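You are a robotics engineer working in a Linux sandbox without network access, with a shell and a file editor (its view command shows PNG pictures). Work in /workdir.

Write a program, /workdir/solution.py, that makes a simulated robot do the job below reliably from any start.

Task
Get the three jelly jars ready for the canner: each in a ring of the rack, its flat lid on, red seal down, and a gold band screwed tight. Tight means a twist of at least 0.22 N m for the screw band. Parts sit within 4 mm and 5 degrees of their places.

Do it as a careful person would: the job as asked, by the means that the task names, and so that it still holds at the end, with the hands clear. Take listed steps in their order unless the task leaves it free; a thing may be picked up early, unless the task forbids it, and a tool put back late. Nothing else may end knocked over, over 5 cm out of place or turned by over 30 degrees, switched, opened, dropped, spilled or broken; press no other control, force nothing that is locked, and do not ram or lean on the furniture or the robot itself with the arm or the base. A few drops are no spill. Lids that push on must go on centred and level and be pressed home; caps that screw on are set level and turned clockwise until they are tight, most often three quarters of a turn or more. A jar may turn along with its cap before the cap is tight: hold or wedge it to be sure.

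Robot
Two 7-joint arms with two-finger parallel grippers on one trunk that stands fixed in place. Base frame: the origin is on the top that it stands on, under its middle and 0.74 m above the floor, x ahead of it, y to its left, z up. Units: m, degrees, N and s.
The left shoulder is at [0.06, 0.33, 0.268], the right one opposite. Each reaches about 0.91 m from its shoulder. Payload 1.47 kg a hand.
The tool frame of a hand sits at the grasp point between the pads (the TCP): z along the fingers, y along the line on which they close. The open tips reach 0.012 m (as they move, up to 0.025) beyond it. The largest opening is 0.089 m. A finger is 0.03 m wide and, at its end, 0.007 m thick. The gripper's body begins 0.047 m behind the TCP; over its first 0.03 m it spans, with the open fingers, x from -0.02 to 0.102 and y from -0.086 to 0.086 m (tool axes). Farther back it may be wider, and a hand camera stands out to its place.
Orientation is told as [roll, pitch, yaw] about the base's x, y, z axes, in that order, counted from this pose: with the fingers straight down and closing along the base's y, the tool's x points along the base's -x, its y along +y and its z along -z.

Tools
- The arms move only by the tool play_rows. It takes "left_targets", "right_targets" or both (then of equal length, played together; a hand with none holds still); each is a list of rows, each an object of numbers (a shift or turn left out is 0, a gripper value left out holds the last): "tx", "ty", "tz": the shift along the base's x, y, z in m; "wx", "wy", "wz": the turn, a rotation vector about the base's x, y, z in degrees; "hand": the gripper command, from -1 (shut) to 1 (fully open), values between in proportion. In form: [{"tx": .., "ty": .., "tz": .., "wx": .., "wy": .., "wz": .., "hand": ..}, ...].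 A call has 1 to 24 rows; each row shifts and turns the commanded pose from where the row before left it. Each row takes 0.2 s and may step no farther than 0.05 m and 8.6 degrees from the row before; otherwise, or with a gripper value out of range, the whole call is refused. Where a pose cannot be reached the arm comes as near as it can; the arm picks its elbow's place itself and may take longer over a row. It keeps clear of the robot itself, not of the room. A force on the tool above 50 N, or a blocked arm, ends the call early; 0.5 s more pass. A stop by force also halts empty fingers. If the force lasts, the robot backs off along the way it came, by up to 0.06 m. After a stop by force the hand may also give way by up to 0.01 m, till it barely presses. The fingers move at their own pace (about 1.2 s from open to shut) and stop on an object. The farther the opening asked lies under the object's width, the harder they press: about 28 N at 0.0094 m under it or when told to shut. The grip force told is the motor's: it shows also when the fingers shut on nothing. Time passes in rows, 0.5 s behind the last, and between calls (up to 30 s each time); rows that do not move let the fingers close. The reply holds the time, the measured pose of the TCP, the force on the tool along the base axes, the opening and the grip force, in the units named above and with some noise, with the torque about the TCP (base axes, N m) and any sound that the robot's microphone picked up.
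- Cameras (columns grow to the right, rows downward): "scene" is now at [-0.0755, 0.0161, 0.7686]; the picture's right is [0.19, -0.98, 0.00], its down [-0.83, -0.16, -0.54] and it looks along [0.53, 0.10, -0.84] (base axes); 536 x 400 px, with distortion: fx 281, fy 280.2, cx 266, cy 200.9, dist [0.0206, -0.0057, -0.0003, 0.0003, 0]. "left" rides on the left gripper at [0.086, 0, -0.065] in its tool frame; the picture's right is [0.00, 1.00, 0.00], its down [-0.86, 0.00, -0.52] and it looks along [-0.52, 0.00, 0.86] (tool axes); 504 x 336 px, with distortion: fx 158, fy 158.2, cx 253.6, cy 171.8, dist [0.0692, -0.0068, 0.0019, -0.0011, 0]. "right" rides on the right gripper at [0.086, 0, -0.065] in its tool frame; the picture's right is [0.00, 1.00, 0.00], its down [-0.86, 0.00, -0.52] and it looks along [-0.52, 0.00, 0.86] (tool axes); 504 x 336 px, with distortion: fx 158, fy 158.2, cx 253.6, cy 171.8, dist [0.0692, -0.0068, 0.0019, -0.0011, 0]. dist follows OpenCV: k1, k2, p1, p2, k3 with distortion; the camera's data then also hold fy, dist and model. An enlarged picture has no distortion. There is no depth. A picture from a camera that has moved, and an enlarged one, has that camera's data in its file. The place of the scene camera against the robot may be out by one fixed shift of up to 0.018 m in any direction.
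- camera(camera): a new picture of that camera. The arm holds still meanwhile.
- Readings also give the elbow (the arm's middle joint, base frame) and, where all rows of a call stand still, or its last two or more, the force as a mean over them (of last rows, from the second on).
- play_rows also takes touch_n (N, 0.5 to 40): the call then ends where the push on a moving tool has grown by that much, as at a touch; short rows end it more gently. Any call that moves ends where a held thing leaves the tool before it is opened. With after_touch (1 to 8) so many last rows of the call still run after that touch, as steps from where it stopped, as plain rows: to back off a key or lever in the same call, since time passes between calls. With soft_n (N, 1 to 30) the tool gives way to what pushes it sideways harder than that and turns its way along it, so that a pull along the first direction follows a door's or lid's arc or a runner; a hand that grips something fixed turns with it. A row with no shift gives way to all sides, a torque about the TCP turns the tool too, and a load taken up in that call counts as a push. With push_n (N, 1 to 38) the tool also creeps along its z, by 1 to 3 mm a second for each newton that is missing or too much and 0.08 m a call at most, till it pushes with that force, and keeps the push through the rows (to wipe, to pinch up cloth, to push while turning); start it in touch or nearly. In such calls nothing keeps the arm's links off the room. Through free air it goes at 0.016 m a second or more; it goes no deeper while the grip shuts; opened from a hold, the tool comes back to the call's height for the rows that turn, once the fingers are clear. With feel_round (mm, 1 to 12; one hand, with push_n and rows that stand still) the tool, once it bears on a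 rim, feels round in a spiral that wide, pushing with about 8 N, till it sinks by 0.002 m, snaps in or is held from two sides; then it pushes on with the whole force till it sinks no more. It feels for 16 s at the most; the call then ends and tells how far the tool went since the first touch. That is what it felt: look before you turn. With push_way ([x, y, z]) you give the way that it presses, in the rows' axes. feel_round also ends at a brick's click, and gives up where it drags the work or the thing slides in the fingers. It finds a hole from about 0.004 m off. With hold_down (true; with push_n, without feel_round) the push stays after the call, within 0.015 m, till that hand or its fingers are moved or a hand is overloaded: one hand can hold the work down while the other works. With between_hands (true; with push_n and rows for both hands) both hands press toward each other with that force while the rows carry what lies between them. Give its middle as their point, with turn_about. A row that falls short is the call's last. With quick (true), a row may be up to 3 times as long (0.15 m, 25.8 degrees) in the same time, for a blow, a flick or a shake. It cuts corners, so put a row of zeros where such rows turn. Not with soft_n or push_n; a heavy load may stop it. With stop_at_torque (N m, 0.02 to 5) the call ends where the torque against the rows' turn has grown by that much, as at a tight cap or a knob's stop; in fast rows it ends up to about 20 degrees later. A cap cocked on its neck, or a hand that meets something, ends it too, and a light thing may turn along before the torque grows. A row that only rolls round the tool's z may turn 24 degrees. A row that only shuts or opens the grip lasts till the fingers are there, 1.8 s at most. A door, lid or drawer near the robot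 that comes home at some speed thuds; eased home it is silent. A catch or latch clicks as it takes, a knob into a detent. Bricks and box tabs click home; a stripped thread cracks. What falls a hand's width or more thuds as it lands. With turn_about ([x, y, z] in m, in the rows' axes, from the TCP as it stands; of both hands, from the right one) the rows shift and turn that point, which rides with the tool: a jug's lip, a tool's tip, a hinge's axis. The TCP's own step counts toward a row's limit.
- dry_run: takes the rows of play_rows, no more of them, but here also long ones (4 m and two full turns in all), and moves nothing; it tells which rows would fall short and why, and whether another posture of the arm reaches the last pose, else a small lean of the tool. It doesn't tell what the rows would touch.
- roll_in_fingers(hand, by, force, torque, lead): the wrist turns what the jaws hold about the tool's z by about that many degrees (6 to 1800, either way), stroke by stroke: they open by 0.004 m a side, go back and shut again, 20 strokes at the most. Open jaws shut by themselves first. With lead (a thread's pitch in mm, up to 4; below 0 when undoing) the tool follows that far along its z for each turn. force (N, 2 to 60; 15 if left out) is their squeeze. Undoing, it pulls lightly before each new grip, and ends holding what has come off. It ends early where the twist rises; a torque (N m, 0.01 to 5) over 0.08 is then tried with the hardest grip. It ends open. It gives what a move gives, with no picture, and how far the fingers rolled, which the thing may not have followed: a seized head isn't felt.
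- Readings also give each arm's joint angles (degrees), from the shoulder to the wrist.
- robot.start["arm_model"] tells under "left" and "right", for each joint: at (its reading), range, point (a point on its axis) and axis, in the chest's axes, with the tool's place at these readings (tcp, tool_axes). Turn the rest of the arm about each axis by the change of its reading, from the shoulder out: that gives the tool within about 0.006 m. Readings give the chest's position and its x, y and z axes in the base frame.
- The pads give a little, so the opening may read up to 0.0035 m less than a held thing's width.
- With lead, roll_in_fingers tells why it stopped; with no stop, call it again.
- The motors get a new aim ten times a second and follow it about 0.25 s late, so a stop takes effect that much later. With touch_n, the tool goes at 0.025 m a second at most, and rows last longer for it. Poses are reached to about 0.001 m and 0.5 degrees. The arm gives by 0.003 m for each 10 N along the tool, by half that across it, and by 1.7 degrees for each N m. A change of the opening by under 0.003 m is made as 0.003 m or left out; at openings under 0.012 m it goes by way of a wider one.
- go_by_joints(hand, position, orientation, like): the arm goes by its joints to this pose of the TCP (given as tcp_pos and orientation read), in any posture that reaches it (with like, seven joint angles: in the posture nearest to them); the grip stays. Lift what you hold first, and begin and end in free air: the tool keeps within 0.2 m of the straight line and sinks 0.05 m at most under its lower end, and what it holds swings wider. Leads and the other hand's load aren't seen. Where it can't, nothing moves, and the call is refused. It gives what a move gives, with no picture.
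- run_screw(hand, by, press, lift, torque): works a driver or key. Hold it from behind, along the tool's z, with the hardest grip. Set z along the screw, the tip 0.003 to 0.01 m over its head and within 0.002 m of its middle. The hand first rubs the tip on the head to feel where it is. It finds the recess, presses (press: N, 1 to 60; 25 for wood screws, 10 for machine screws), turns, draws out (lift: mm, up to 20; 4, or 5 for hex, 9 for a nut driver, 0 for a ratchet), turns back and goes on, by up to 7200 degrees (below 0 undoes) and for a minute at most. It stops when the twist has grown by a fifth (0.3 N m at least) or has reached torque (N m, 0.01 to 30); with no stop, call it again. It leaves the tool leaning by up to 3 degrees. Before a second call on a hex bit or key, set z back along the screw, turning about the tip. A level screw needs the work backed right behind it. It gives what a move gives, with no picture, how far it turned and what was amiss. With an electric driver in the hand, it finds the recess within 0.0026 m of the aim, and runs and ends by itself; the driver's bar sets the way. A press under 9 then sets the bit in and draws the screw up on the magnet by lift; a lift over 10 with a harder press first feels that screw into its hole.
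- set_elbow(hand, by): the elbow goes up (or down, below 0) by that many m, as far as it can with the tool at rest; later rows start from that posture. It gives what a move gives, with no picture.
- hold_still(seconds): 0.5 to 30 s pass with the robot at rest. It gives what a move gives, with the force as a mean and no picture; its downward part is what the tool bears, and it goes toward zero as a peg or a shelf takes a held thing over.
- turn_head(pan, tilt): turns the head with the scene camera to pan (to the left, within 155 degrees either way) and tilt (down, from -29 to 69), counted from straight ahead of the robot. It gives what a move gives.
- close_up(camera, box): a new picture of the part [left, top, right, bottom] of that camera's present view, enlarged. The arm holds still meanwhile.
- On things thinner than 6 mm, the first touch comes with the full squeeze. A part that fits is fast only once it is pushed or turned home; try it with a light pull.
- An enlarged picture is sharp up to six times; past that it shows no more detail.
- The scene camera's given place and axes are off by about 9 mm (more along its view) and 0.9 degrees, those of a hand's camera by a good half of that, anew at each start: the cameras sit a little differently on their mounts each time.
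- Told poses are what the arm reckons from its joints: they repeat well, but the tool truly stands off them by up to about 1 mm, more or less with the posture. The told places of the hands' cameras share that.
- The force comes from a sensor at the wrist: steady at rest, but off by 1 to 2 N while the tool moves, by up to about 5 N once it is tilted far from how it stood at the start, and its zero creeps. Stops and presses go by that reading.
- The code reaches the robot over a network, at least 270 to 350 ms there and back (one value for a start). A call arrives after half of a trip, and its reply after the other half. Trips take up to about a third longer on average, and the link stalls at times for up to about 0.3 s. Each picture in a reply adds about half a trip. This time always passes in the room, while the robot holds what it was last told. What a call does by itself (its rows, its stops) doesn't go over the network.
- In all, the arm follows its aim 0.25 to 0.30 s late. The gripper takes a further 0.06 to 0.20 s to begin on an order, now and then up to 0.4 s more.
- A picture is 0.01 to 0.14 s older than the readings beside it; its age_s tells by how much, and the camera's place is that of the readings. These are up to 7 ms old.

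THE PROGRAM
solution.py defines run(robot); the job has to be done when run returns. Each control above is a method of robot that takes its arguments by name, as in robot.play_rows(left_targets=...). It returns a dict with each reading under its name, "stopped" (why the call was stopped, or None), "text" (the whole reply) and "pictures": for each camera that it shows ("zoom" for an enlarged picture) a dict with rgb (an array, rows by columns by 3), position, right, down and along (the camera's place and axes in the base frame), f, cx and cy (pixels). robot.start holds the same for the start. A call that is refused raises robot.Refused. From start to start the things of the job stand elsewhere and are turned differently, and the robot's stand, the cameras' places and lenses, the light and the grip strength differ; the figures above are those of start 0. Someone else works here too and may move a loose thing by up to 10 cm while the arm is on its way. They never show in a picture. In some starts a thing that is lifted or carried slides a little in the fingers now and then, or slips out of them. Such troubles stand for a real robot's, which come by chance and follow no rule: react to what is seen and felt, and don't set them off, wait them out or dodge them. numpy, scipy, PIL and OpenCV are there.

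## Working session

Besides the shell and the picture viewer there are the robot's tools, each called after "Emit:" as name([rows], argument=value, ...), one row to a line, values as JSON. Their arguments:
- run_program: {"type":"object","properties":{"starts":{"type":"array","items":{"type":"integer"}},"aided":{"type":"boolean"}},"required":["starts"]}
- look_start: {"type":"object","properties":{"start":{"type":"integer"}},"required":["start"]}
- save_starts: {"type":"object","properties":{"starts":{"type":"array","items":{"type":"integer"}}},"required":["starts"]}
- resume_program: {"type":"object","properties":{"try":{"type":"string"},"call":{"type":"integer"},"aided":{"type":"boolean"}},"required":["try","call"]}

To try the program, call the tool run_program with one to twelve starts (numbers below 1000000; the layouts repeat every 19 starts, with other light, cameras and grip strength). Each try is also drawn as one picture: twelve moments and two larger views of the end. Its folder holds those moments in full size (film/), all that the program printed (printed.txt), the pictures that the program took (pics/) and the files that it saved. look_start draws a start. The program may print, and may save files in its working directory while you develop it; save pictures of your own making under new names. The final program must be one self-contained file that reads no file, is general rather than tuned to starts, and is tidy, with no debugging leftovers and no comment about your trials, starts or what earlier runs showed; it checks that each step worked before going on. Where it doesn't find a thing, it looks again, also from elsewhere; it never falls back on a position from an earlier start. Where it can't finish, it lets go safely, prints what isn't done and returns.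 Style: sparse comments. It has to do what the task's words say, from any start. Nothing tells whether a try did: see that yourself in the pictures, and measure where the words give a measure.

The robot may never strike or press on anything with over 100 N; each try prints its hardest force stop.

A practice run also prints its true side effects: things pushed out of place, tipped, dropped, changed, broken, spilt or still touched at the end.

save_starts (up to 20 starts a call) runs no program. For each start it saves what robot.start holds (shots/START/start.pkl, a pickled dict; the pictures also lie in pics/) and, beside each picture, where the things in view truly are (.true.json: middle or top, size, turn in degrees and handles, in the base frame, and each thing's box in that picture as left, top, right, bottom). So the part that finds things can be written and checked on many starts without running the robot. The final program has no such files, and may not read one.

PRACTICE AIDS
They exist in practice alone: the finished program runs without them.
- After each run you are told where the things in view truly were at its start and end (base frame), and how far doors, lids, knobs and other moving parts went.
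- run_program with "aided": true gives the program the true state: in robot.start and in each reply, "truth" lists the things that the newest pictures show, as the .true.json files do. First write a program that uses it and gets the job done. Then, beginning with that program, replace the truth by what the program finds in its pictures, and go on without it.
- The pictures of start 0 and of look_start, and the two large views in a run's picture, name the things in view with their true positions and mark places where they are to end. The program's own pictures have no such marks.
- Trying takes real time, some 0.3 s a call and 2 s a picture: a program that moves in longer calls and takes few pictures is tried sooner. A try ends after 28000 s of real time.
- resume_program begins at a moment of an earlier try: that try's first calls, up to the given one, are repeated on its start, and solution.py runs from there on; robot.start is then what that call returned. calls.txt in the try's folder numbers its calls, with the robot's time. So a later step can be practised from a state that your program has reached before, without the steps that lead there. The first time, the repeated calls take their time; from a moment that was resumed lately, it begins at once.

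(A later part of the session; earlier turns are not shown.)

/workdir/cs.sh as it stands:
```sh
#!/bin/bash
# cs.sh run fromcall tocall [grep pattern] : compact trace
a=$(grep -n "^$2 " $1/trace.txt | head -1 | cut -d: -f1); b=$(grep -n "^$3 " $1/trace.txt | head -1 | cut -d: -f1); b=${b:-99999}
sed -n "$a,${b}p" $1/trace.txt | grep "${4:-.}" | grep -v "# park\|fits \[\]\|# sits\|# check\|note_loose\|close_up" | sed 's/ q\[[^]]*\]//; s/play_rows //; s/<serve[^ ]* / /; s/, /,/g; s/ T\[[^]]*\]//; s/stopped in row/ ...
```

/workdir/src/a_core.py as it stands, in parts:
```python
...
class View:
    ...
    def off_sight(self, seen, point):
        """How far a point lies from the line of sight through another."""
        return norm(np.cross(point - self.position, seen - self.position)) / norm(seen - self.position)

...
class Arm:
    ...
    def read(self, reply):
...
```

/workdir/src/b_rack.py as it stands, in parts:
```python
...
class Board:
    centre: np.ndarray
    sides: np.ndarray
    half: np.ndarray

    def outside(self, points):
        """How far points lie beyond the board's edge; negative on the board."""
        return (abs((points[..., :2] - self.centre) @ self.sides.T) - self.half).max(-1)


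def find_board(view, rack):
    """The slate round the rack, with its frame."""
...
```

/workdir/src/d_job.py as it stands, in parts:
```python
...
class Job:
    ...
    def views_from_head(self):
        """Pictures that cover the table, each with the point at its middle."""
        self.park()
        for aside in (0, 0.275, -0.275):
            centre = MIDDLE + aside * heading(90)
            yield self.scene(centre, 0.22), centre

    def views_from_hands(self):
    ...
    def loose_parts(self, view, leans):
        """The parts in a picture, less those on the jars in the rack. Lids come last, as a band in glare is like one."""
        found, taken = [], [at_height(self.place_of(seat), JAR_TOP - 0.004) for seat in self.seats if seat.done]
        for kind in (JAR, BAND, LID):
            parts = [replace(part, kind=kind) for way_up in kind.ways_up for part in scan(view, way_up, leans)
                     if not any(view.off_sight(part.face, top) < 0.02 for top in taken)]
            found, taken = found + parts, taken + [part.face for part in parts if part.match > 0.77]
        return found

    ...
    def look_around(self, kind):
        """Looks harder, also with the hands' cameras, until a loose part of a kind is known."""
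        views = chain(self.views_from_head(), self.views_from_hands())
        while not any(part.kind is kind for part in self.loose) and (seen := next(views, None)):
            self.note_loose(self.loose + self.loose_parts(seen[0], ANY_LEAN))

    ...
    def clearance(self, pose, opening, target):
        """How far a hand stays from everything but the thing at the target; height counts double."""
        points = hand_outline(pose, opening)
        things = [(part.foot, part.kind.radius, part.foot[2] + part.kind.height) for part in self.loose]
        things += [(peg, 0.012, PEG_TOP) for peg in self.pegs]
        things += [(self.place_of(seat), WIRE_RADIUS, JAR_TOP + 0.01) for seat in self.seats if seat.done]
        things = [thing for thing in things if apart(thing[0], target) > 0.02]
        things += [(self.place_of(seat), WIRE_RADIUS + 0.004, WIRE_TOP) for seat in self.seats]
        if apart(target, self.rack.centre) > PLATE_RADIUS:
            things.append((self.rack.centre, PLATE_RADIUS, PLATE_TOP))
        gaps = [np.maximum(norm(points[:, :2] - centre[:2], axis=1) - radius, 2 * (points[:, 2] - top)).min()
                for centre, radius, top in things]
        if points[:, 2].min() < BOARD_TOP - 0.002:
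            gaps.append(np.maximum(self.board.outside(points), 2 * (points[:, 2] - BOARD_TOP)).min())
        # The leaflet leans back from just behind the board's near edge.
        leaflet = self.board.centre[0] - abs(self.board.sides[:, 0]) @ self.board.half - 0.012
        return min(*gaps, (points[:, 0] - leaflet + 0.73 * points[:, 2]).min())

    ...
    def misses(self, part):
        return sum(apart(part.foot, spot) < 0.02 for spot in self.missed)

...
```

```bash
cd /workdir; sed -n 330,640p src/d_job.py; cat src/z_dbg.py
```

```text
            hover(height)
        if not arm.move(grasp, step=0.01, touch_n=4):
            if arm.pose.p[2] > grasp.p[2] + 0.003:
                raise Trouble(f'the fingers met something beside a {kind.name}')
            arm.reach(arm.pose.shifted(0.0015 * UP), within=0.002)
        arm.take(part.kind)
        self.missed.pop()
        return part

    def carry(self, arm, kind, goal, over):
        """Takes the held part up to a height and over a goal, and tells where it is then."""
        yaw = self.pose_for(arm, Part(kind, goal), kind.release, arm.pose.yaw).yaw
        arm.travel(Pose(at_height(goal, over + kind.hold), yaw), over + kind.hold, step=0.02)
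        if not arm.holds(kind):
            raise Trouble(f'a {kind.name} slipped out of the fingers')
        return self.in_hand(arm, kind)

    @staticmethod
    def lower(arm, part, to):
        """Lowers the held part until it touches, a little past a height at most; tells how far above it that was."""
        hanging = arm.pose.p[2] - part.foot[2]
        if arm.move(Pose(at_height(arm.pose.p, to + min(hanging, part.kind.hold) - 0.008), arm.pose.yaw, arm.pose.lean),
                    step=0.003, touch_n=4 if part.kind is JAR else 2):
            raise Trouble(f'nothing took the weight of a {part.kind.name}')
        return arm.pose.p[2] - hanging - to

    @staticmethod
    def let_go(arm, kind):
        arm.grip(kind.release)
        arm.carrying = None
        arm.reach(arm.pose.raised_to(CRUISE), within=0.005)

    def set_down(self, arm, kind):
        """Puts the held part on a free place of the board."""
        spot = self.free_spot(arm.pose.p)
        crowded = self.in_the_way(arm.pose.p, spot) or apart(arm.pose.p, self.rack.centre) < PLATE_RADIUS + 0.03
        held = self.carry(arm, kind, spot, JAR_TOP + 0.014 if crowded else PEG_TOP + 0.025)
        self.lower(arm, held, BOARD_TOP)
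        self.let_go(arm, kind)
        return Part(kind, spot)

    def deliver(self, arm, kind, goal):
        """Sets the held part in its place. It is let go only once it has sunk to where it belongs."""
        low_way = kind is JAR and not self.in_the_way(arm.pose.p, goal)
        held = self.carry(arm, kind, goal, WIRE_TOP + 0.019 if low_way else JAR_TOP + 0.014)
        allowed = {JAR: 0.012, LID: 0.007, BAND: 0.004}[kind]
        for nudge in [np.zeros(3)] * 2 + [0.0015 * heading(angle) for angle in (0, 120, 240, 60, 180, 300)]:
            lean = arm.pose.lean - held.lean * (norm(held.lean) > 2)
            swung = turn(lean - arm.pose.lean) @ (held.foot - arm.pose.p)
            hover = Pose(at_height(goal + nudge - swung, arm.pose.p[2]), arm.pose.yaw, lean)
            if norm(hover.p - arm.pose.p) > 0.0008 or norm(lean - arm.pose.lean) > 1:
                arm.reach(hover)
            if self.lower(arm, Part(kind, arm.pose.p + swung), goal[2]) < allowed:
                return self.let_go(arm, kind)
            arm.reach(arm.pose.shifted(0.008 * UP), within=0.002)
            held = self.in_hand(arm, kind)
        raise Trouble(f'a {kind.name} does not go into its place')

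    def turn_over(self, giver, part, kind):
        """The other hand takes the held part from the opposite side and sets it down."""
        taker, meeting = self.arms[giver is self.left], at_height(MIDDLE, 0.28)

        def facing(arm, pose, yaw):
            """A hand's pose at the meeting, from its pose on a level part whose middle is at the origin."""
            origin = np.zeros(3)
            return pose.turned(yaw * arm.side - pose.yaw, origin).tipped(-90 * arm.side * heading(0), origin).shifted(meeting)

        offer = facing(giver, giver.pose.tipped(-part.lean, part.middle).shifted(-part.middle), 210)
        grasp = facing(taker, Pose((kind.hold - kind.height / 2 - 0.004) * UP, 0), 120)
        giver.swing(offer, over=meeting[2])
        giver.reach(offer)
        if not giver.holds(kind):
            raise Trouble(f'a {kind.name} slipped out of the fingers')
        taker.swing(grasp.shifted(-0.1 * grasp.axes[:, 2]), over=meeting[2])
        taker.close_in(grasp, kind.release)
        taker.take(kind)
        giver.back_off()
        self.park(giver)
        taker.swing(Pose(meeting + 0.1 * taker.side * heading(90), 120 * taker.side), over=meeting[2])
        self.set_down(taker, kind)

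    def move_stray(self, arm, kind, grasp, goal):
        arm.close_in(grasp, kind.approach)
        arm.take(kind)
        arm.travel(goal.shifted(0.03 * UP), 0.18, step=0.02, twist=6, within=0.002)
        self.lower(arm, Part(JAR, at_height(goal.p, BOARD_TOP + 0.04)), BOARD_TOP)
        arm.back_off()
        self.park()

    def rescue(self):
        """Stands a stray jar on a free place, if the jars do not add up. One that has no room waits for the others."""
        upright = [part for part in self.loose if part.kind is JAR and not self.misses(part)
                   and apart(part.foot, self.rack.centre) > PLATE_RADIUS + 0.02]
        if len(upright) >= sum(not seat.done for seat in self.seats):
            return
        for _ in range(3):
            if (jar := self.find_stray(upright)) is None:
                return
            self.loose = upright + [part for part in self.loose if part.kind is not JAR]
            spot = self.free_spot(jar.foot)
            ways = list(islice(self.ways_to_move(jar, spot), 0 if upright and self.retries > 2 else 1 + self.retries // 2))
            if ways:
                stands, *way = ways[-1]
                self.move_stray(*way)
            else:
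                stands, spot = False, at_height(jar.middle, BOARD_TOP)
            self.loose.append(Part(JAR, spot))
            self.missed = [] if stands else [spot]
            if stands or not ways:
                return

    def recover(self):
        """Gets both hands clear and sets down whatever is still held."""
        for arm in sorted(self.arms, key=lambda arm: (arm.carrying is not None, norm(arm.pose.lean))):
            if arm.carrying and arm.holds(arm.carrying):
                with suppress(*self.mishaps):
                    self.set_down(arm, arm.carrying)
            if arm.carrying and arm.pinching:
                lowest = Pose(at_height(arm.pose.p, BOARD_TOP + 0.012), arm.pose.yaw, arm.pose.lean)
                arm.move(lowest, step=0.01, touch_n=3)
            arm.back_off()

    # The steps of the job

    def sits_right(self, seat, top):
        """Whether the topmost part at a seat is in its place; notes where the jar's axis is."""
        if top.kind is LID and seat.done is JAR:
            seat.lid_offset = at_height(top.foot - self.place_of(seat) - seat.jar_offset, 0)
        elif top.kind is not BAND or norm(top.lean) < 5:
            seat.jar_offset = at_height(top.foot - self.place_of(seat) - seat.lid_offset * (top.kind is LID), 0)
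        if top.kind is JAR:
            return norm(seat.jar_offset) < 0.004 and abs(top.foot[2] - PLATE_TOP) < 0.005
        if top.kind is LID:
            return norm(seat.lid_offset) < 0.002 and norm(top.lean) < 3 and top.foot[2] < LID_FOOT + 0.002
        return norm(seat.jar_offset) < 0.005 and norm(top.lean) < 5 and top.foot[2] < LOOSE_BAND_FOOT + 0.003

    def check(self, arm, seat):
        """Looks at a seat, notes how far its jar has come and tells what is on top, in its place or not."""
        top = self.inspect(arm, seat)
        if top is None and seat.done:
            raise Trouble('the top of a jar cannot be made out')
        if seat.threaded and not (top.kind is BAND and self.sits_right(seat, top)):
            raise Trouble('a band does not sit right on its thread')
        if top:
            seat.done = top.kind if self.sits_right(seat, top) else below(top.kind)
        return top

    def serve(self, kind, seat, part):
        """Brings a loose part to a seat; one that lies askew there is taken up and set anew."""
        arm = self.arm_for(part.foot if part else self.place_of(seat))
        top = self.check(arm, seat)
        for _ in range(3):
            if seat.done is not below(kind):
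                break
            if top and top.kind is kind:
                part = self.fetch(arm, top, [top])
            elif part is None:
                raise Trouble(f'no loose {kind.name} can be found')
            else:
                levels = [BOARD_TOP, 0] + [PLATE_TOP, PEG_TOP] * (kind is LID)
                guesses = [pose for way_up in kind.ways_up for pose in resting_poses(way_up, part.foot, levels, ANY_LEAN)]
                part = self.fetch(arm, part, guesses)
            if part.kind is not kind:
                self.turn_over(arm, part, kind)
                raise Trouble(f'a {kind.name} had to be turned over')
            if norm(part.lean) > 4 or apart(arm.pose.p, part.middle) > 0.006:
                part = self.set_down(arm, kind)
                self.fetch(arm, part, [part])
            aim = {JAR: self.place_of(seat), LID: self.axis_of(seat), BAND: self.axis_of(seat) + 0.7 * seat.lid_offset}[kind]
            self.deliver(arm, kind, at_height(aim, FOOT_IN_RACK[kind]))
            top, part = self.check(arm, seat), None
        if not seat.has(kind):
            raise Trouble(f'a {kind.name} is not in its place')
        if kind is BAND:
            self.run_down(arm, seat)

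    def run_down(self, arm, seat):
        """Turns a band clockwise under a light push until it has sunk onto the lid."""
        low, high = arm.yaw_range
        for stroke in range(6):
            guess = Part(BAND, at_height(self.axis_of(seat), LOOSE_BAND_FOOT - 0.002))
            above = Pose(at_height(guess.foot, 0.15), high)
            arm.swing(above, over=0.165)
            arm.reach(above, opening=BAND.release, within=0.002)
            band = locate(arm.look(guess.face, 0.05), [guess], 0.005, rise=0.005)
            if band is None or norm(band.lean) > 5:
                raise Trouble('a band does not lie level on its jar')
            seat.jar_offset = at_height(band.foot - self.place_of(seat), 0)
            if stroke >= 2 and band.foot[2] < SEATED_BAND_FOOT + 0.0015:
                return
            grasp = Pose(band.foot + BAND.hold * UP, high)
            if not arm.move(grasp.raised_to(0.14), grasp, step=0.01, touch_n=4):
                raise Trouble('the fingers met something beside a band')
            unloaded = arm.force
            arm.grip(BAND.squeeze)
            seat.threaded = True
            for yaw in high - (high - low) * np.array([0.05, 0.25, 0.5, 0.75, 1]):
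                give = at_height(arm.force - unloaded, 0) * GIVE
                arm.move(Pose(arm.pose.p + give, yaw), twist=15, push_n=7)
            self.let_go(arm, BAND)
        raise Trouble('a band does not run down its thread')

    def tighten(self, seat):
        """One hand holds the jar from its side while the other, leaning away from it, turns the band tight."""
        outward = bearing(self.place_of(seat) - self.rack.centre)
        holder, turner = self.arms if 5 < outward < 165 else self.arms[::-1]
        way = wrap(outward + np.clip(wrap(90 * holder.side - outward), -65, 65))
        self.park(turner)
        band = self.check(holder, seat)
        if seat.done is not BAND:
            raise Trouble('a band is not in its place')
        if band.foot[2] > SEATED_BAND_FOOT + 0.0015 or self.retries:
            self.run_down(holder, seat)
        axis, across = self.axis_of(seat), heading(way + 90)

        def leaning(tips, yaw, lean):
            pose = Pose(tips, yaw, lean * across)
            return pose.shifted(-tip_reach(2 * JAR.radius) * pose.axes[:, 2])

        def twist():
            return turner.torque[2] + np.cross(turner.pose.p - axis, turner.force)[2]

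        holder.close_in(leaning(at_height(axis, 0.063) - 0.003 * heading(way), way + 180 * holder.side, 55), 0.074)
        holder.grip(0)
        if not holder.holds(JAR):
            raise Trouble('the fingers missed a jar')
        first = leaning(at_height(axis, JAR_TOP - 0.007), way + 180 * holder.side + 360 * turner.side, -30).turned(10, axis)
        turner.close_in(first, 0.070)
        for _ in range(10):
            unloaded = twist()
            turner.grip(0)
            peak = 0
            while turner.holds(BAND) and turner.pose.yaw > first.yaw - 20 and peak < TIGHT:
                if not turner.move(turner.pose.turned(-1.5, axis)):
                    raise Trouble(f'the turning hand was stopped: {turner.stopped}')
                peak = max(peak, twist() - unloaded)
            turner.grip(0.070)
            if peak > 0.85 * TIGHT:
                break
            turner.reach(first, within=0.002)
        turner.back_off()
        holder.back_off()
        self.park()
        if peak <= 0.85 * TIGHT:
            raise Trouble('a band does not get tight')
        self.check(holder, seat)
        seat.tight = True

    def step(self, seats):
        """Does the next thing: all jars first, then all lids, then all bands, then the tightening."""
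        self.seat = seats[0]
        if self.board is None:
            self.get_bearings()
        for kind in STACK[1:]:
            lacking = [seat for seat in seats if not seat.has(kind)]
            if lacking:
                self.seat = lacking[0]
                self.survey()
                if kind is JAR:
                    self.rescue()
                self.look_around(kind)
                self.seat, part = self.next_pair(kind, lacking)
                return self.serve(kind, self.seat, part)
        self.tighten(self.seat)

    def work(self):
        while seats := [seat for seat in self.seats if not seat.tight and seat.failures < MOST_FAILURES]:
            try:
                self.step(seats)
                self.retries = 0
            except self.mishaps as trouble:
                print(f'Setback: {trouble}.')
                self.retries += 1
                self.seat.failures += 1
                self.recover()
        with suppress(*self.mishaps):
            self.park()

    def left_to_do(self):
        for seat in self.seats:
            if not seat.has(BAND):
                lacking = ', '.join(kind.name for kind in STACK[1:] if not seat.has(kind))
                yield f'ring {seat.number + 1} still needs: {lacking}'
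            elif not seat.tight:
                yield f'the band in ring {seat.number + 1} may not be tight'


def run(robot):
    job = Job(robot)
    job.work()
    undone = '; '.join(job.left_to_do())
    print(f'Not done: {undone}.' if undone else 'All three jars are in the rack with their lids on and their bands tight.')
import pickle as _pickle, sys as _sys, traceback as _tb
def _fmt(v):
    if isinstance(v, Part): return f"<{v.kind.name}{'' if v.kind in STACK else '^'} {(v.foot*1000).round(1).tolist()} lean{v.lean[:2].round(1).tolist()} m{v.match:.2f}>"
    if isinstance(v, Pose): return f"<pose {(v.p*1000).round(1).tolist()} yaw{v.yaw:.0f} lean{v.lean[:2].round().tolist()}>"
    if isinstance(v, (list, tuple)): return '[' + ' '.join(map(_fmt, v)) + ']'
    if isinstance(v, (Arm, Kind)): return v.name
    if isinstance(v, Seat): return f"seat{v.number}"
    if isinstance(v, np.ndarray): return str(v.round(4).tolist())
    if isinstance(v, float): return f"{v:.4f}"
    if isinstance(v, View): return 'view'
    return str(v)
class _Spy:
    def __init__(s, robot):
        s._r = robot; s.start = robot.start; s.Refused = robot.Refused; s.n = 0; s.log = []; s.truth = robot.start.get('truth', []); s.state = {}
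        s.trace = open('trace.txt', 'w')
    def note(s, *a):
        print('   #', *a, file=s.trace, flush=True)
    def __getattr__(s, name):
        f = getattr(s._r, name)
        def call(**kw):
            who = []; fr = _sys._getframe(1)
            while fr and fr.f_code.co_name != 'work':
                if not fr.f_code.co_name.startswith(('_w', '<')): who.append(fr.f_code.co_name)
                fr = fr.f_back
            r = f(**kw); s.n += 1
            s.truth = r.get('truth', s.truth)
            if 'left_tcp_pos' in r: s.state = {k: v for k, v in r.items() if k not in ('pictures', 'text', 'truth')}
            e = dict(n=s.n, name=name, who=who[:5], kw={k: v for k, v in kw.items() if 'targets' not in k}, state=s.state, truth=s.truth)
            for k, p in r.get('pictures', {}).items():
                e.setdefault('pics', {})[k] = {a: b for a, b in p.items() if a != 'rgb'}
            if 'camera' in kw and JOB: e['trim'] = JOB[0].head_trim if kw['camera'] == 'scene' else getattr(JOB[0], kw['camera']).trim
            s.log.append(e)
            h = kw.get('hand') or ('left' if 'left_targets' in kw else 'right' if 'right_targets' in kw else None)
            line = f"{s.n} {name} {'<'.join(who[:4])} {e['kw'] if name not in ('go_by_joints', 'close_up') else ''}"
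            if h:
                extra = [l for l in r['text'].split('\n') if not l.startswith(('left_', 'right_', 'chest', 'head', 'clock', 'stopped')) and 'allow a turn' not in l]
                line += f" t{r['clock']} {h[0]} {r[h+'_tcp_pos']} {r[h+'_orientation']} F{r[h+'_force']} T{r[h+'_wrist_torque']} w{r[h+'_grip_width']} g{r[h+'_gripper_force']} q{[round(v) for v in r[h+'_joint angles']]} {(r['stopped'] or '')[:90]} {extra or ''}"
                near = [t for t in s.truth if t['name'] in ('jelly jar', 'flat lid', 'screw band') and apart(t['centre'], r[h+'_tcp_pos']) < 0.03]
                if near: line += '\n        ' + ' | '.join(f"{t['name'].split()[1]} {t['centre']} y{t['yaw']} t{t['tilt']}" for t in near)
            print(line, file=s.trace, flush=True)
            return r
        return call
JOB = []
def _watch(name, show=None):
    f = Job.__dict__[name]; static = isinstance(f, staticmethod); f = f.__func__ if static else f
    def _w(*a, **k):
        if not static and not JOB: JOB.append(a[0])
        try:
            r = f(*a, **k)
        except Trouble as e:
            SPY.note(name, 'TROUBLE', e); raise
        SPY.note(name, *[_fmt(v) for v in a[1 - static:] if isinstance(v, (Arm, Kind, Seat))], '->', _fmt(show(a[0]) if show else r))
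        return r
    setattr(Job, name, staticmethod(_w) if static else _w)
for _n in ('park', 'turn_over', 'inspect', 'in_hand', 'pose_for', 'lower', 'check', 'sits_right', 'next_pair', 'fetch', 'deliver', 'set_down', 'run_down', 'tighten', 'recover', 'serve', 'find_stray', 'rescue'):
    _watch(_n)
_good_fits = good_fits
def good_fits(*a, **k):
    r = _good_fits(*a, **k); other = [p for p in r if p.kind is not r[0].kind]
    SPY.note('fits', _fmt(r[:1] + other[:1])); return r
_watch('note_loose', lambda j: j.loose)
_watch('get_bearings', lambda j: [j.rack.centre, j.rack.angle, j.board.centre, j.board.half, j.head_trim, j.left.trim, j.right.trim])
def _plain(v):
    if isinstance(v, Kind): return ('K', v.name)
    if isinstance(v, (Part, Seat, Rack, Board, Pose)): return ('O', type(v).__name__, {k: _plain(x) for k, x in v.__dict__.items()})
    if isinstance(v, list): return [_plain(x) for x in v]
    if isinstance(v, dict): return {k: (('Z', x.shape) if k == 'rgb' else _plain(x)) for k, x in v.items()}
    return v
def _rich(v):
    if isinstance(v, tuple) and v and isinstance(v[0], str):
        if v[0] == 'K': return {k.name: k for k in STACK[1:]}[v[1]]
        if v[0] == 'Z': return np.zeros(v[1], np.uint8)
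        o = object.__new__(globals()[v[1]]); o.__dict__.update({k: _rich(x) for k, x in v[2].items()}); return o
    if isinstance(v, list): return [_rich(x) for x in v]
    if isinstance(v, dict): return {k: _rich(x) for k, x in v.items()}
    return v
STATES = {}
_step = Job.step
def _wstep(self, seats):
    STATES[SPY.n] = [_plain({k: v for k, v in o.__dict__.items() if k not in ('robot', 'arms', 'left', 'right', 'seat', 'mishaps')}) for o in (self, *self.arms)]
    SPY.note('STEP at call', SPY.n, [(s.done and s.done.name, s.tight) for s in self.seats])
    return _step(self, seats)
Job.step = _wstep
if 'RESUME' in globals():
    def _init(self, robot):
        import base64
        n, (j, l, r) = _pickle.loads(base64.b64decode(RESUME)); SPY.n = n
        self.__dict__.update(_rich(j)); self.robot = robot; self.mishaps = (Trouble, robot.Refused)
        self.arms = self.left, self.right = object.__new__(Arm), object.__new__(Arm)
        for a, d in zip(self.arms, (l, r)):
            a.__dict__.update(_rich(d)); a.robot = robot
            if 'camera_error' in d: a.trim = (a.camera_error,)
        if 'scene_error' in j: self.head_trim = (self.scene_error,)
        self.seat = self.seats[0]
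    Job.__init__ = _init
_run = run
def run(robot):
    global SPY
    SPY = _Spy(robot)
    try:
        _run(SPY)
    except Exception:
        _tb.print_exc(); print(_tb.format_exc()[-600:])
    finally:
        _pickle.dump(SPY.log, open('log.pkl', 'wb')); _pickle.dump(STATES, open('states.pkl', 'wb'))
```

```bash
cd /workdir; cp -r src src_bak5; cat show.py; ./cs.sh runs/041_start48 174 186 | cut -c1-260; python3 show.py runs/041_start48 182 182
```

```text
import sys
from vis import *
r=sys.argv[1]; D=load(r); ims=[];lab=[]
a=[int(x) for x in sys.argv[2:]]
for e in D:
    if (a[0]<=e['n']<=a[1] if len(a)==2 else e['n'] in a): ims.append(pic(e)['rgb']); lab.append(f"{e['n']} {e['tag']}")
sheet(ims,cols=min(4,len(ims)),scale=0.9 if len(ims)>3 else 1.25,labels=lab)
   # fits [<jar [347.0,26.3,18.6] lean[0.0,-0.0] m0.93>]
175 move<reach<inspect<check {} t329.1 l [0.3467,0.0264,0.1604] [0.1,-0.2,-120.1] F[-0.1,0.0,0.1] w0.0748 g0.1  
        jar [0.347,0.026,0.06] y-144.0 t0
   # fits [<jar [347.0,26.2,20.3] lean[-0.0,0.0] m0.74>]
   # inspect left seat2 -> <jar [347.0,26.2,20.3] lean[-0.0,0.0] m0.74>
   # pose_for left -> <pose [415.5,182.0,49.0] yaw210 lean[0.0,0.0]>
177 move<reach<swing<fetch {} t331.3 l [0.3465,0.0263,0.1901] [0.1,-0.2,-120.1] F[0.1,0.1,0.1] w0.0748 g0.1  
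        jar [0.347,0.026,0.06] y-144.0 t0
178 go_by_joints swing<fetch  t333.4 l [0.4159,0.1821,0.1899] [-0.2,-0.1,-150.1] F[-0.1,-0.1,0.4] w0.0748 g0.1  
        lid [0.425,0.185,0.014] y97.0 t0
179 move<reach<hover<fetch {'touch_n': 8} t335.9 l [0.4149,0.1818,0.1599] [0.3,0.2,-150.1] F[-0.1,0.1,0.4] w0.0619 g0.0  
        lid [0.425,0.185,0.014] y97.0 t0
   # fits [<lid [425.2,185.1,12.8] lean[-0.3,0.3] m0.94>]
   # pose_for left -> <pose [425.3,185.1,33.8] yaw210 lean[0.0,0.0]>
181 move<reach<hover<fetch {'touch_n': 8} t343.4 l [0.4259,0.1852,0.057] [-0.1,-0.1,-150.0] F[-0.1,-0.1,0.3] w0.0619 g0.0  
   # fetch TROUBLE a lid is no longer where it was seen
   # serve TROUBLE a lid is no longer where it was seen
183 grip<back_off<recover {} t345.5 l [0.4259,0.1852,0.057] [-0.1,-0.1,-150.0] F[-0.3,0.0,0.4] w0.0741 g0.0  
184 move<back_off<recover {} t348.0 l [0.4257,0.1849,0.1603] [-0.1,0.0,-150.0] F[0.1,-0.3,0.3] w0.0741 g0.1  
   # recover -> None
   # STEP at call 184 [('lid',False),('jar',False),('jar',False)]
185 move<reach<swing<park {} t349.5 l [0.4259,0.1855,0.19] [-0.1,0.0,-150.0] F[0.0,0.0,0.3] w0.0741 g0.1  
186 go_by_joints swing<park<views_from_head<survey  t353.1 l [0.3801,0.4004,0.2599] [0.0,0.1,90.2] F[-0.1,-0.2,0.3] w0.0741 g0.1  
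```

View /workdir/pics/a.png

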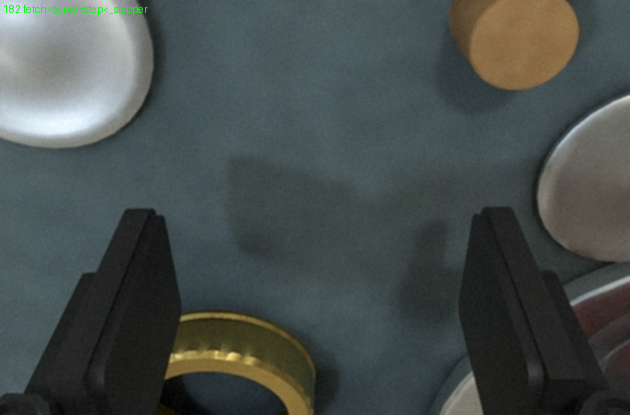

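```bash
cd /workdir; ./cs.sh runs/041_start49 548 560 | cut -c1-260; python3 show.py runs/041_start49 553 557
```

```text
548 move<reach<travel<carry {} t1158.9 l [0.4255,0.0722,0.1329] [0.1,-0.1,-130.3] F[0.4,-0.8,0.4] w0.0525 g15.9  
        lid [0.425,0.072,0.113] y88.0 t0 | jar [0.426,0.072,0.06] y101.0 t0
549 move<reach<travel<carry {} t1160.5 l [0.4269,0.0732,0.1352] [0.1,-0.1,-129.8] F[0.4,-0.7,0.3] w0.0525 g15.8  
        lid [0.427,0.073,0.115] y88.0 t0 | jar [0.426,0.072,0.06] y101.0 t0
   # in_hand left lid -> <lid [426.9,73.1,113.1] lean[-0.1,-0.0] m0.72>
551 move<lower<deliver {'touch_n': 2} t1163.4 l [0.4268,0.073,0.12] [0.1,-0.1,-129.8] F[0.7,-1.0,0.7] w0.0525 g15.4 STOP 7 (left hand): force
        lid [0.427,0.072,0.1] y88.0 t0 | jar [0.426,0.072,0.06] y101.0 t0
   # lower left -> -0.0001
552 grip<let_go<deliver {} t1164.9 l [0.4268,0.073,0.12] [0.1,-0.1,-129.8] F[0.4,-0.8,0.3] w0.0683 g0.1  
        lid [0.427,0.072,0.1] y88.0 t0 | jar [0.426,0.072,0.06] y101.0 t0
553 move<reach<let_go<deliver {} t1166.6 l [0.427,0.0731,0.1601] [0.1,-0.1,-129.8] F[0.4,-0.9,0.4] w0.0683 g0.0  
        lid [0.427,0.072,0.1] y88.0 t0 | jar [0.426,0.072,0.06] y101.0 t0
   # deliver left lid -> None
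554 move<reach<swing<inspect {} t1168.1 l [0.4266,0.0731,0.1899] [0.1,-0.1,-129.8] F[0.6,-0.8,0.5] w0.0683 g0.0  
        lid [0.427,0.072,0.1] y88.0 t0 | jar [0.426,0.072,0.06] y101.0 t0
555 go_by_joints swing<inspect<check  t1169.7 l [0.3914,0.0104,0.1903] [0.0,-0.1,-119.8] F[0.5,-0.7,0.6] w0.0683 g0.0  
   # inspect left seat1 -> None
   # serve TROUBLE the top of a jar cannot be made out
   # recover -> None
   # STEP at call 556 [('lid',False),('jar',False),('lid',False)]
557 go_by_joints swing<park<views_from_head<survey  t1175.1 l [0.3795,0.4006,0.2599] [0.0,-0.1,90.0] F[0.0,-0.9,0.5] w0.0683 g0.1  
```

View /workdir/pics/a.png

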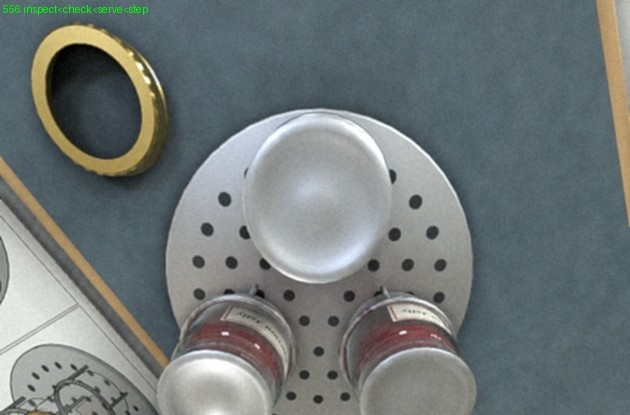

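```bash
cd /workdir; python3 - <<'P'
import re
p='src/b_rack.py'; s=open(p).read()
s=s.replace('''    half: np.ndarray

    def outside''','''    half: np.ndarray

    @property
    def leaflet(self):
        """The x of the leaflet's foot; it leans back from just behind the board's near edge."""
        return self.centre[0] - abs(self.sides[:, 0]) @ self.half - 0.012

    def outside''')
open(p,'w').write(s)
p='src/d_job.py'; s=open(p).read()
s=s.replace('''        # The leaflet leans back from just behind the board's near edge.
        leaflet = self.board.centre[0] - abs(self.board.sides[:, 0]) @ self.board.half - 0.012
        return min(*gaps, (points[:, 0] - leaflet + 0.73 * points[:, 2]).min())''','''        return min(*gaps, (points[:, 0] - self.board.leaflet + 0.73 * points[:, 2]).min())''')
s=s.replace('''                     if not any(view.off_sight(part.face, top) < 0.02 for top in taken)]''','''                     if part.foot[0] > self.board.leaflet and all(view.off_sight(part.face, top) > 0.02 for top in taken)]''')
s=s.replace('''        """Looks harder, also with the hands' cameras, until a loose part of a kind is known."""
        views = chain(self.views_from_head(), self.views_from_hands())
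        while not any(part.kind is kind for part in self.loose) and (seen := next(views, None)):''','''        """Looks harder, also with the hands' cameras, until a loose part of a kind is known that is worth a try."""
        views = chain(self.views_from_head(), self.views_from_hands())
        while not any(part.kind is kind and self.misses(part) < 2 for part in self.loose) and (seen := next(views, None)):''')
open(p,'w').write(s)
P
diff src_bak5/d_job.py src/d_job.py; ./build.sh a_core.py b_parts.py b_rack.py b_toppled.py d_job.py z_dbg.py; wc solution.py; awk '{ if (length($0)>120) n++ } END {print n}' solution.py
```

```text
124c124
<                      if not any(view.off_sight(part.face, top) < 0.02 for top in taken)]
---
>                      if part.foot[0] > self.board.leaflet and all(view.off_sight(part.face, top) > 0.02 for top in taken)]
136c136
<         """Looks harder, also with the hands' cameras, until a loose part of a kind is known."""
---
>         """Looks harder, also with the hands' cameras, until a loose part of a kind is known that is worth a try."""
138c138
<         while not any(part.kind is kind for part in self.loose) and (seen := next(views, None)):
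---
>         while not any(part.kind is kind and self.misses(part) < 2 for part in self.loose) and (seen := next(views, None)):
209,211c209
<         # The leaflet leans back from just behind the board's near edge.
<         leaflet = self.board.centre[0] - abs(self.board.sides[:, 0]) @ self.board.half - 0.012
<         return min(*gaps, (points[:, 0] - leaflet + 0.73 * points[:, 2]).min())
---
>         return min(*gaps, (points[:, 0] - self.board.leaflet + 0.73 * points[:, 2]).min())
 1440  8338 71942 solution.py
34
```

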